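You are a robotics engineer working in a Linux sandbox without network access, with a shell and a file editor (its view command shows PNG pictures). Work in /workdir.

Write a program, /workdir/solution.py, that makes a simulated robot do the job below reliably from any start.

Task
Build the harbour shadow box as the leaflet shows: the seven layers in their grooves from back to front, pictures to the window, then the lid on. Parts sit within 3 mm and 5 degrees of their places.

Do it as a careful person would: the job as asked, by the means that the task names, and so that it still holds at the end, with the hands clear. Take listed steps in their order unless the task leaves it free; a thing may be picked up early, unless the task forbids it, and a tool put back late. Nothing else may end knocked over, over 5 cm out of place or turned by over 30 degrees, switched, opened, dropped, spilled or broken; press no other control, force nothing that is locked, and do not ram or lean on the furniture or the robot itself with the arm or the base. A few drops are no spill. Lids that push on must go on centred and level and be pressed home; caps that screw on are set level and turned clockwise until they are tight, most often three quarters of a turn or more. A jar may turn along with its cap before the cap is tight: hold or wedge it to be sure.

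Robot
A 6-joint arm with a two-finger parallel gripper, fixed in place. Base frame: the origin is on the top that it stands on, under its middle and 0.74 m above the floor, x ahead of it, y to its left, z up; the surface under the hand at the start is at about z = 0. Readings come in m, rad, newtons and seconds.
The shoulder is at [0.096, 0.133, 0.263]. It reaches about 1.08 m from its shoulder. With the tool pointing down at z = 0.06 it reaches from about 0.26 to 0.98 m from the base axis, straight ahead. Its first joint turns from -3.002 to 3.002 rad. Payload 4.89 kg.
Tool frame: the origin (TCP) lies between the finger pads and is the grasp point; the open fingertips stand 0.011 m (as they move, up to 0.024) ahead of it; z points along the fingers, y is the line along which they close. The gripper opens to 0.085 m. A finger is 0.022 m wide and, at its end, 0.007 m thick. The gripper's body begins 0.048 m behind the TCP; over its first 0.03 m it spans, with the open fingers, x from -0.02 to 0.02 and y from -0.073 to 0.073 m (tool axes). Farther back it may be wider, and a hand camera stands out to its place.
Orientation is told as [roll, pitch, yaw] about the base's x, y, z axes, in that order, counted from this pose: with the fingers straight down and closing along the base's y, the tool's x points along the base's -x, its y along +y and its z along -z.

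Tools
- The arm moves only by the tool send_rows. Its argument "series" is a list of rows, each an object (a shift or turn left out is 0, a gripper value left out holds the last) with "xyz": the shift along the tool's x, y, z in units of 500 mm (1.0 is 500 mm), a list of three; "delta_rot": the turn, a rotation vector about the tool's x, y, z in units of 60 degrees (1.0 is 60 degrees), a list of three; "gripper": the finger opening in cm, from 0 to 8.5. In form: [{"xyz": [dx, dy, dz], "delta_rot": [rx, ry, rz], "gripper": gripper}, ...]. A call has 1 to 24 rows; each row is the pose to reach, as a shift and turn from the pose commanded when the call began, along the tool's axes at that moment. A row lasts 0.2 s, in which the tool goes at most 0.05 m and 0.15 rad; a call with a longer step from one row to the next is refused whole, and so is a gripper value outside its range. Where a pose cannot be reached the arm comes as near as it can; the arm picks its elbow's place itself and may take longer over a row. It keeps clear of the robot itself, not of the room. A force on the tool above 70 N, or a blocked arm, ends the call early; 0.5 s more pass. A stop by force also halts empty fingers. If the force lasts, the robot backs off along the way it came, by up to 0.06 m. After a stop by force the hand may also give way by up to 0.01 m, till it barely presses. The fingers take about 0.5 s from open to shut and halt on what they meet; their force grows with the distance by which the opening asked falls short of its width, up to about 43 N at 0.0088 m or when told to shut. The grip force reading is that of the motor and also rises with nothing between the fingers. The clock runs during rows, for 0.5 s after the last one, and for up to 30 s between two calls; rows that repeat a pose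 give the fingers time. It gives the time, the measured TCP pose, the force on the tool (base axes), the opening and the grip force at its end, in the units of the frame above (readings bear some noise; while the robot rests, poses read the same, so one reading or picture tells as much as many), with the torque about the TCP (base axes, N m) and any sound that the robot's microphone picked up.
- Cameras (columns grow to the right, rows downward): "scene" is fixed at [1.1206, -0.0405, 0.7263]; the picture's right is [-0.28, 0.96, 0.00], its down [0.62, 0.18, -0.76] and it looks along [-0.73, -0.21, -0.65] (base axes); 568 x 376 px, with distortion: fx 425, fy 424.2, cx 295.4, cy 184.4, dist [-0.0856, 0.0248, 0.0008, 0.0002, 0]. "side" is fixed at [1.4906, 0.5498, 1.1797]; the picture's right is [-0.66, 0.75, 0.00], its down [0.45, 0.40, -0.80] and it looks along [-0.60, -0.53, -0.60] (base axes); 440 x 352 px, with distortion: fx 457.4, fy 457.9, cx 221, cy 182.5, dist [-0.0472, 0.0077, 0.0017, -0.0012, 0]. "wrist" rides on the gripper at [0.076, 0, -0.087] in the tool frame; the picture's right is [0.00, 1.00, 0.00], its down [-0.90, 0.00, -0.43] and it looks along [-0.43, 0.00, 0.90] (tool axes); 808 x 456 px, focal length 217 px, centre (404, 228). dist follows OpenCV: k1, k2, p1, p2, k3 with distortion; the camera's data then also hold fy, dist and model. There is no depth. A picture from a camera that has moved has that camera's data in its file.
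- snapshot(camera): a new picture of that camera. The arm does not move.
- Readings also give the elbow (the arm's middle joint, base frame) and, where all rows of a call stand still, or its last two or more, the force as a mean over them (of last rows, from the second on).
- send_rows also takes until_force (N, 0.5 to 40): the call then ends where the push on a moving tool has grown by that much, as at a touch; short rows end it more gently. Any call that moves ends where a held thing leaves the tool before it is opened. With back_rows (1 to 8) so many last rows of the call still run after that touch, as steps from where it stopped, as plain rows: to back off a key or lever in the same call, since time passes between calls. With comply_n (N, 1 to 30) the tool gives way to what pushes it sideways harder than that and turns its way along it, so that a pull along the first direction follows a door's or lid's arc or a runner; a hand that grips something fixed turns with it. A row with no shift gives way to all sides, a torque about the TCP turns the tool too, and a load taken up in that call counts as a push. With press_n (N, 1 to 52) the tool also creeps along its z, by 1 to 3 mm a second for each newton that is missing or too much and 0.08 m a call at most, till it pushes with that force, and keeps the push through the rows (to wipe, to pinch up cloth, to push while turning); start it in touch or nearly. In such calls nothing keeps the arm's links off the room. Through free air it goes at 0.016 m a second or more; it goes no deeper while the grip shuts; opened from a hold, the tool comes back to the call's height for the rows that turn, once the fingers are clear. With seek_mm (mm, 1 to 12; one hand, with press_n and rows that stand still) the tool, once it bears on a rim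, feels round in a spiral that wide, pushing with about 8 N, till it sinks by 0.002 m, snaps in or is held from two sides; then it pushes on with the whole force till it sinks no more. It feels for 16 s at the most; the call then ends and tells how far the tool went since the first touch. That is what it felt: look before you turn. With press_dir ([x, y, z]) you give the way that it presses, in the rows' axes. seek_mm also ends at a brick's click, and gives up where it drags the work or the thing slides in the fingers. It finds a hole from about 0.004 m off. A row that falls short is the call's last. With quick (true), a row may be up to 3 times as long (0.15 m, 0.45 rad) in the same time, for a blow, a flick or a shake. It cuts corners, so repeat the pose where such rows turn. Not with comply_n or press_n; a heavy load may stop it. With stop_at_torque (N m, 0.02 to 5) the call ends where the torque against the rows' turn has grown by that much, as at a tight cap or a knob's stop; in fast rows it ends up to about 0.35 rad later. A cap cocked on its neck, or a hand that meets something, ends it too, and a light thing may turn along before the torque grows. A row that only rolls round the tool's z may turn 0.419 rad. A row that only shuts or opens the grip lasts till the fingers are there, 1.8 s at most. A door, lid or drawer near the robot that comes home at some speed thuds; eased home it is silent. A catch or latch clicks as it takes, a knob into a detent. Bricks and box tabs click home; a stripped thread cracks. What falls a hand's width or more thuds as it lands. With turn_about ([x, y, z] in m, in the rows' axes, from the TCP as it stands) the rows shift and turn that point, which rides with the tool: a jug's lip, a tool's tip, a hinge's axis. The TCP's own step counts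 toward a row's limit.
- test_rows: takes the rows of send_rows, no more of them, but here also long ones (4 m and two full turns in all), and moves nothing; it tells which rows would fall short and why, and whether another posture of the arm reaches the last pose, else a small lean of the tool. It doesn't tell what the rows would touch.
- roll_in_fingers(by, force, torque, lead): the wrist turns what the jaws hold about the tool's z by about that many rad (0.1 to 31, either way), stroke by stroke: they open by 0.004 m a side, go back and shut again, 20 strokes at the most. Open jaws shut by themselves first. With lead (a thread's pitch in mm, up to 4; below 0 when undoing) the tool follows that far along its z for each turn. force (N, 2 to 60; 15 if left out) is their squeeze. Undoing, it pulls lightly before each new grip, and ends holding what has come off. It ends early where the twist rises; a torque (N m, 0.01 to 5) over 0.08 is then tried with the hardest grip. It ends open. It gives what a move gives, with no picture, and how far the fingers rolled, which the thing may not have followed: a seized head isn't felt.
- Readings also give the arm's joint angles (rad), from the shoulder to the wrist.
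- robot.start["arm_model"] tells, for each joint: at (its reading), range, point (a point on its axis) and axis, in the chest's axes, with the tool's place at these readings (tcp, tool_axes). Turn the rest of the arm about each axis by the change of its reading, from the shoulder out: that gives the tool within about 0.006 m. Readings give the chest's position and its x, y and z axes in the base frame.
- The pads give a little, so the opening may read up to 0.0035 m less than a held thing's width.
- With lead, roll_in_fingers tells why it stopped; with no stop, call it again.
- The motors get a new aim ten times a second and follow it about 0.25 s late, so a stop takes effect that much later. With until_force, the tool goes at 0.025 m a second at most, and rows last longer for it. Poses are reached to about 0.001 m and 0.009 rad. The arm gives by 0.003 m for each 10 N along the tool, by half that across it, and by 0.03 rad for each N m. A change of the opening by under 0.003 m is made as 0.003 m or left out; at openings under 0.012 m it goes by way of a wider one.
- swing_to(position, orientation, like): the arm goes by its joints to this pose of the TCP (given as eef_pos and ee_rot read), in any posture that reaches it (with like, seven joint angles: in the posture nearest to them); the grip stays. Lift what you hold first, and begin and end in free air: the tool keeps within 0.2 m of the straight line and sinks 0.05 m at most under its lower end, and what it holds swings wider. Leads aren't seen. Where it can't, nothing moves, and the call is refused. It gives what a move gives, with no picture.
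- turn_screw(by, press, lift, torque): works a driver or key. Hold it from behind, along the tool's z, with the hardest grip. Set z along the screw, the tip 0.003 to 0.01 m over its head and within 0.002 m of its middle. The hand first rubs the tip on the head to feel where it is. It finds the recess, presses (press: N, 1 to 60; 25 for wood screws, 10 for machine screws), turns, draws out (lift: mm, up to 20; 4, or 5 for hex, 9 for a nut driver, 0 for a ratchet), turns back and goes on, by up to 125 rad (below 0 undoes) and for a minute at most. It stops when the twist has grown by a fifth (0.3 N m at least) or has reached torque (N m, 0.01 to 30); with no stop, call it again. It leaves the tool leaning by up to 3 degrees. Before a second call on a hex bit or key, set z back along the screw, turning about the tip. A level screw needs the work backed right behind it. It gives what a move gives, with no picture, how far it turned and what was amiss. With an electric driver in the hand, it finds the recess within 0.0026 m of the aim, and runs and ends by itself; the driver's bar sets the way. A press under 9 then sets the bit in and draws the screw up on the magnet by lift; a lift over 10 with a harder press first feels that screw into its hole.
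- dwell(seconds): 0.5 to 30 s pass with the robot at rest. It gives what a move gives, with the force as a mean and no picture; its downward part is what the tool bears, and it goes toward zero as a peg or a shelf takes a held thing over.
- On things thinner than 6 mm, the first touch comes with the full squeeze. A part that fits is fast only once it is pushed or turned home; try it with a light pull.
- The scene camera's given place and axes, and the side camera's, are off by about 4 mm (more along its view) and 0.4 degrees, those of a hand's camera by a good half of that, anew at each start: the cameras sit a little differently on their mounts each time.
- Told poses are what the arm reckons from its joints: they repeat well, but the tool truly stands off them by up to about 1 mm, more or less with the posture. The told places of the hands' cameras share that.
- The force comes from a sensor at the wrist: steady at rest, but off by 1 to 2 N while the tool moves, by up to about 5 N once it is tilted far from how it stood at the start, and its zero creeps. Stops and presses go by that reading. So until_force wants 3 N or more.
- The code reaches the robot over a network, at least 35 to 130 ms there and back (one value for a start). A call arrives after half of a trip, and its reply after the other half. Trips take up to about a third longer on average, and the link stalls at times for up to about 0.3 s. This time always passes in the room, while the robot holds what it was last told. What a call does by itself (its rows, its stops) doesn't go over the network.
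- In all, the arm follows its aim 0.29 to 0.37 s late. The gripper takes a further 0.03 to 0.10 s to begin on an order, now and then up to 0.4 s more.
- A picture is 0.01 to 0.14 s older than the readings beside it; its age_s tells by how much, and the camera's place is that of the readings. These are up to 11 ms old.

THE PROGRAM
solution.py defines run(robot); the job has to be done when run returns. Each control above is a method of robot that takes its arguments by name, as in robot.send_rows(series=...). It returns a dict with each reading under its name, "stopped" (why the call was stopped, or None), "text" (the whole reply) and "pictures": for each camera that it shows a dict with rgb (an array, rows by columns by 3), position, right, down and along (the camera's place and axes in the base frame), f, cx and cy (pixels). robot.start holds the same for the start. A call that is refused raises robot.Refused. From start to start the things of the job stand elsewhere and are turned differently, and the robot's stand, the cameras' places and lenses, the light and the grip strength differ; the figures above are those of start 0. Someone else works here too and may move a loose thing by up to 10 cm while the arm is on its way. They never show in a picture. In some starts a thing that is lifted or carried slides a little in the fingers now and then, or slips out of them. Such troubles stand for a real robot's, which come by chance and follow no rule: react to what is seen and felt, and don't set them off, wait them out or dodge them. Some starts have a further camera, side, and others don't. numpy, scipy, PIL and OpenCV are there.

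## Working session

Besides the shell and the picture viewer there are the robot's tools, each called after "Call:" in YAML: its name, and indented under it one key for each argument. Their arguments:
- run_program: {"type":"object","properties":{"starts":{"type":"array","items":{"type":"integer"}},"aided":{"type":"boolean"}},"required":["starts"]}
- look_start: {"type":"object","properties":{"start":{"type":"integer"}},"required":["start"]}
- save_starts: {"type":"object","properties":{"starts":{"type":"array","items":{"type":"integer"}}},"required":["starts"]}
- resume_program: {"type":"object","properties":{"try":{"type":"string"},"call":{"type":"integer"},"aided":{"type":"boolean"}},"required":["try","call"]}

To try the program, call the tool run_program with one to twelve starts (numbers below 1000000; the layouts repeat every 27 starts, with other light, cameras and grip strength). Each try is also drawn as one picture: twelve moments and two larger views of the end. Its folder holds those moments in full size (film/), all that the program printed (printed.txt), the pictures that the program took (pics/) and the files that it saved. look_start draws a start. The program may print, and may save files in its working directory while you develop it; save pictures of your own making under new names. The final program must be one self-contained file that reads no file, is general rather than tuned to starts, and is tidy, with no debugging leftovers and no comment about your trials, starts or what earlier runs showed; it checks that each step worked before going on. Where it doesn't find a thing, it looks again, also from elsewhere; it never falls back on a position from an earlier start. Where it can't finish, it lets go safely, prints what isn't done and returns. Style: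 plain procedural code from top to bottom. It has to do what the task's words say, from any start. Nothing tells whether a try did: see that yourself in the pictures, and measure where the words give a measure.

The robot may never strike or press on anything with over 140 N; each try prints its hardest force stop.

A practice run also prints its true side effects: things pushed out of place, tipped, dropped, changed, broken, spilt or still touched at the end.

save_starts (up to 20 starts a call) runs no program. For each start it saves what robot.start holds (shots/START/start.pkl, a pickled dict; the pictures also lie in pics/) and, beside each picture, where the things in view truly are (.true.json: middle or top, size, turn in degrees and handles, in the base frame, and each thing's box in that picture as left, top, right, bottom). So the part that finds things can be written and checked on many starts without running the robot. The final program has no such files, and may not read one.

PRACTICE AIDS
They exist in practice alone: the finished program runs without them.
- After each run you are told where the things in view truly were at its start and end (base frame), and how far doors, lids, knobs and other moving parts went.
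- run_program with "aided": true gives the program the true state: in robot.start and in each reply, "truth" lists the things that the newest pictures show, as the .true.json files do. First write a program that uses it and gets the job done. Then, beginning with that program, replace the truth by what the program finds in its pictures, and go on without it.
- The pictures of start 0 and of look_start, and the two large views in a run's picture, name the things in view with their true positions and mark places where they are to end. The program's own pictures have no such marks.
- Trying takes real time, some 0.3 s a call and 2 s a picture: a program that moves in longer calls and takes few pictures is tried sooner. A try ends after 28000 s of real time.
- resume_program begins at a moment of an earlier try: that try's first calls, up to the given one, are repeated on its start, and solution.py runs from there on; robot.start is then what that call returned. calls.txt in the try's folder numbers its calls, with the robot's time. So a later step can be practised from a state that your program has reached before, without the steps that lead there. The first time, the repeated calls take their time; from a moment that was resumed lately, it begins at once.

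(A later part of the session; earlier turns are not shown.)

View /workdir/v/s147.png

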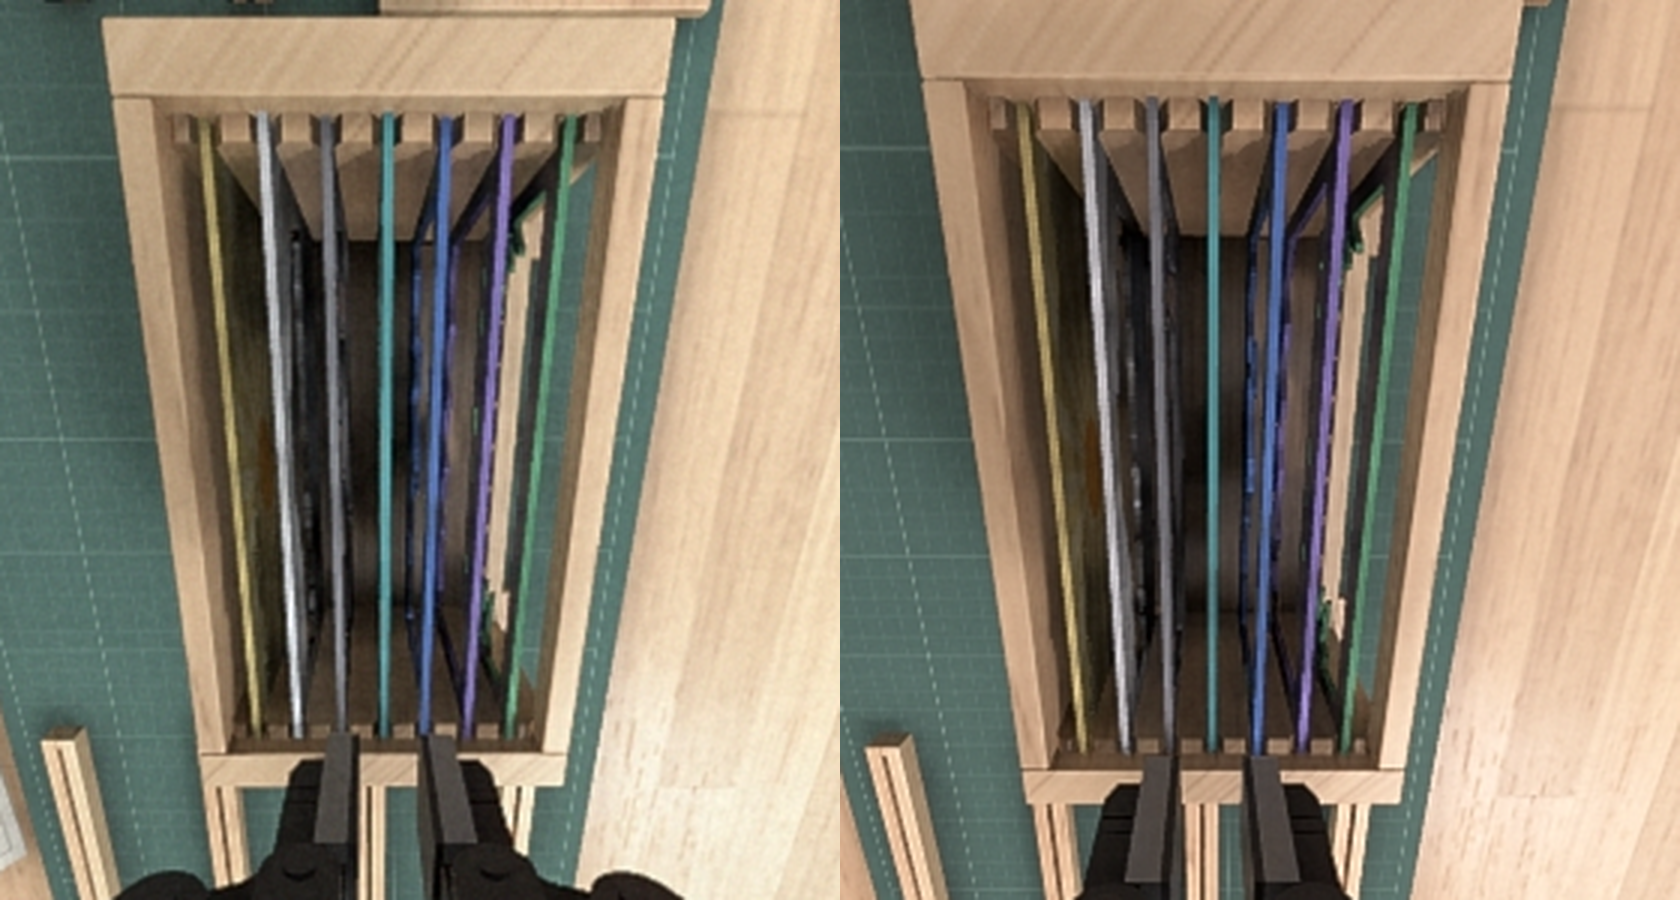

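View /workdir/v/s154.png

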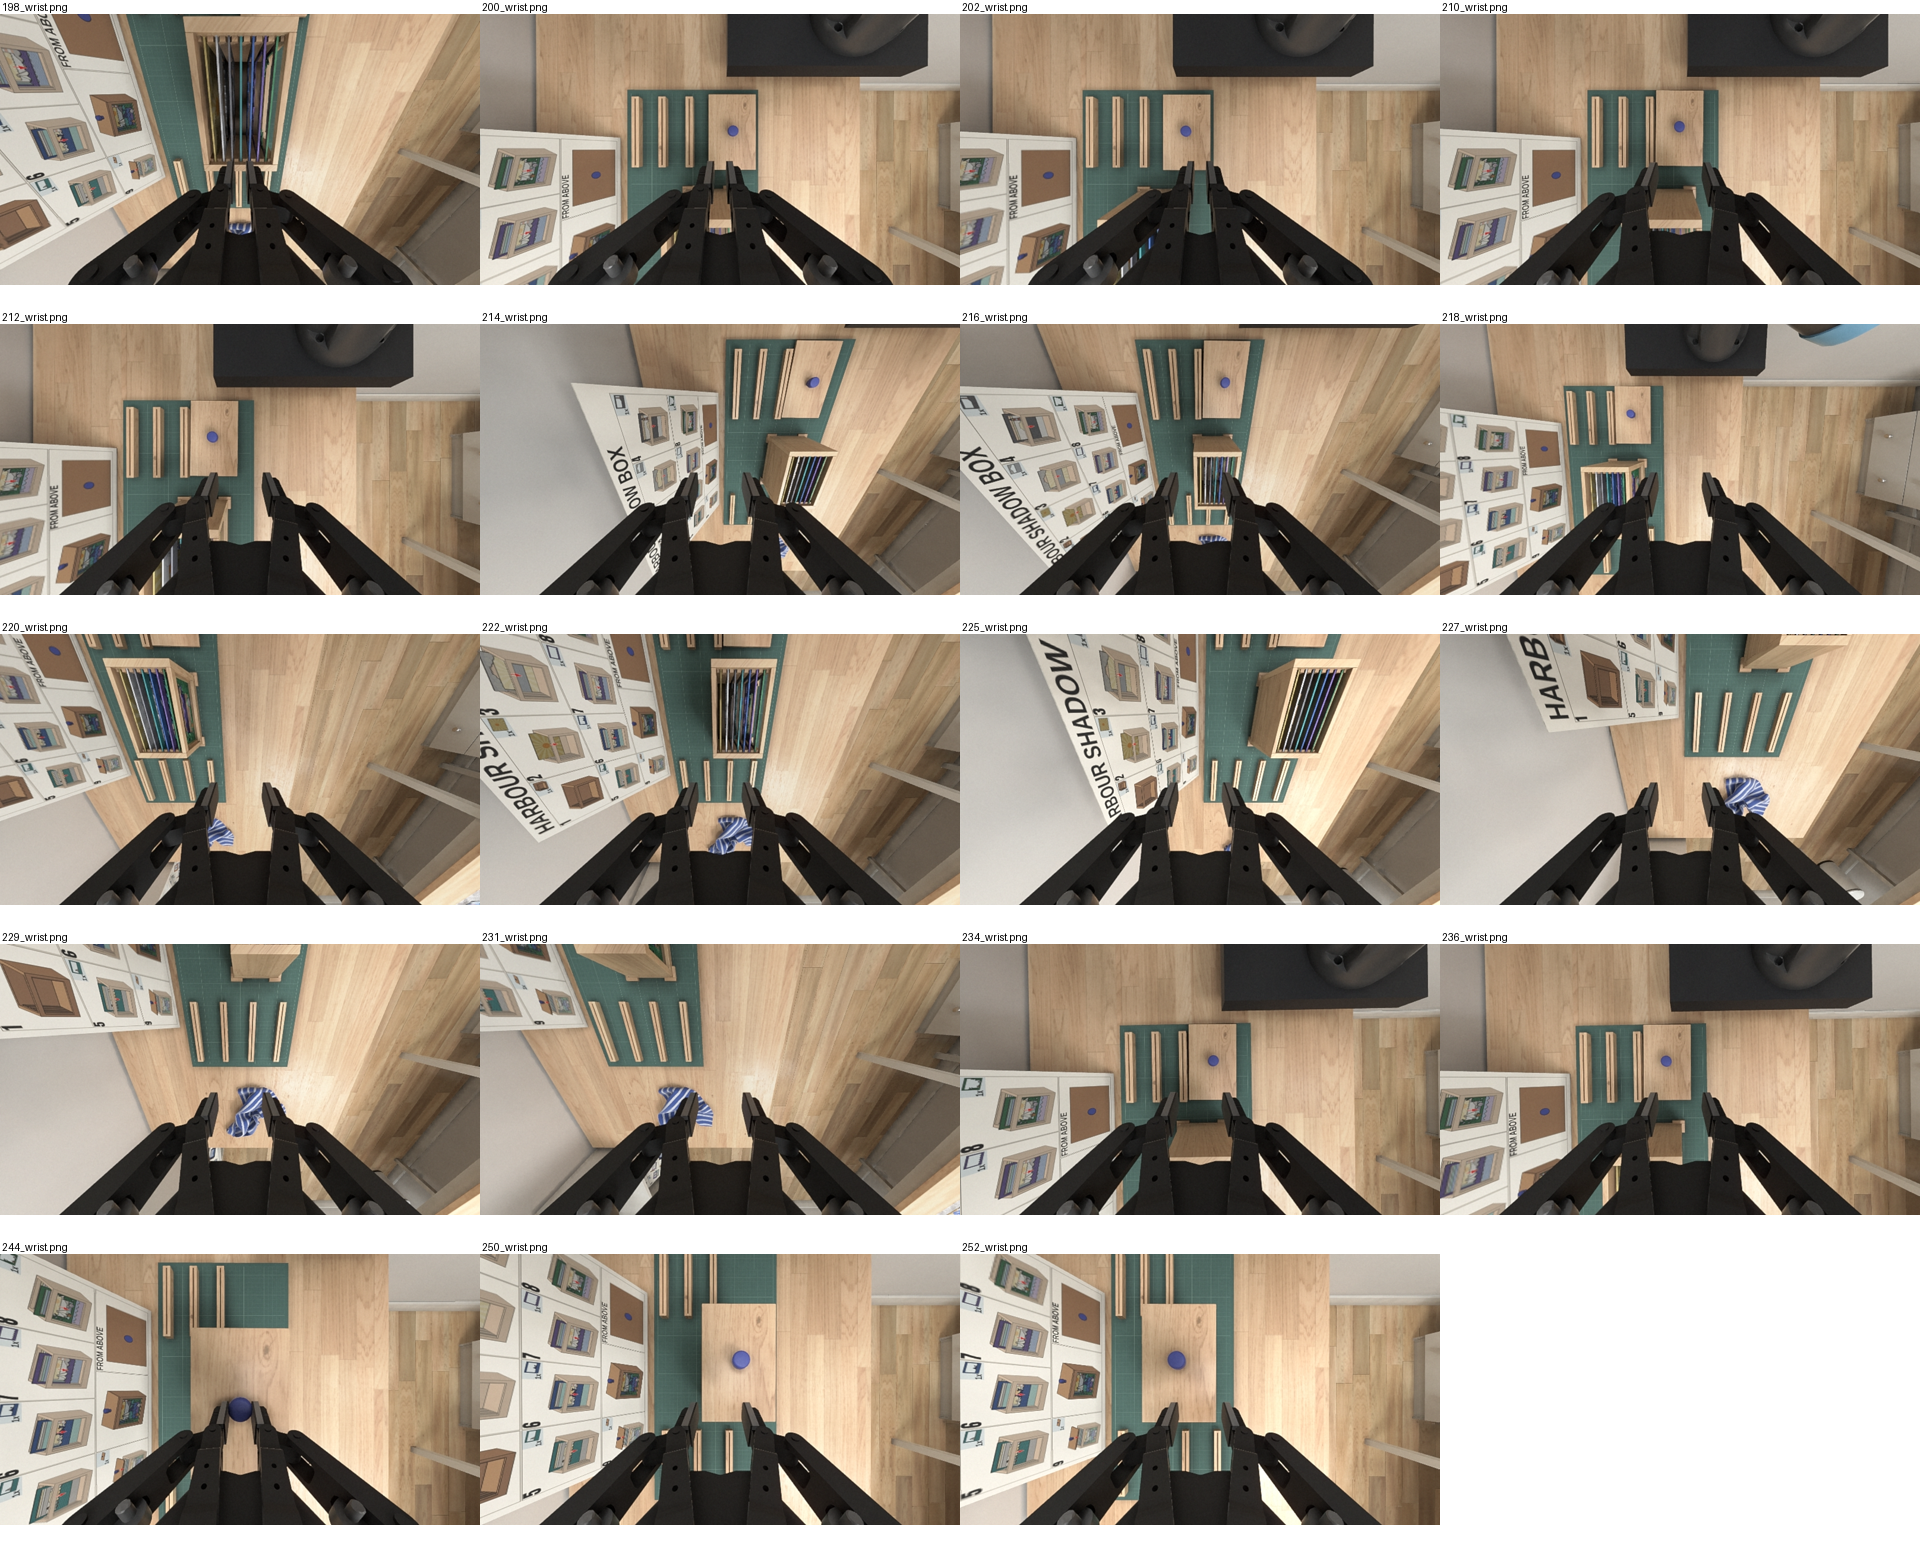

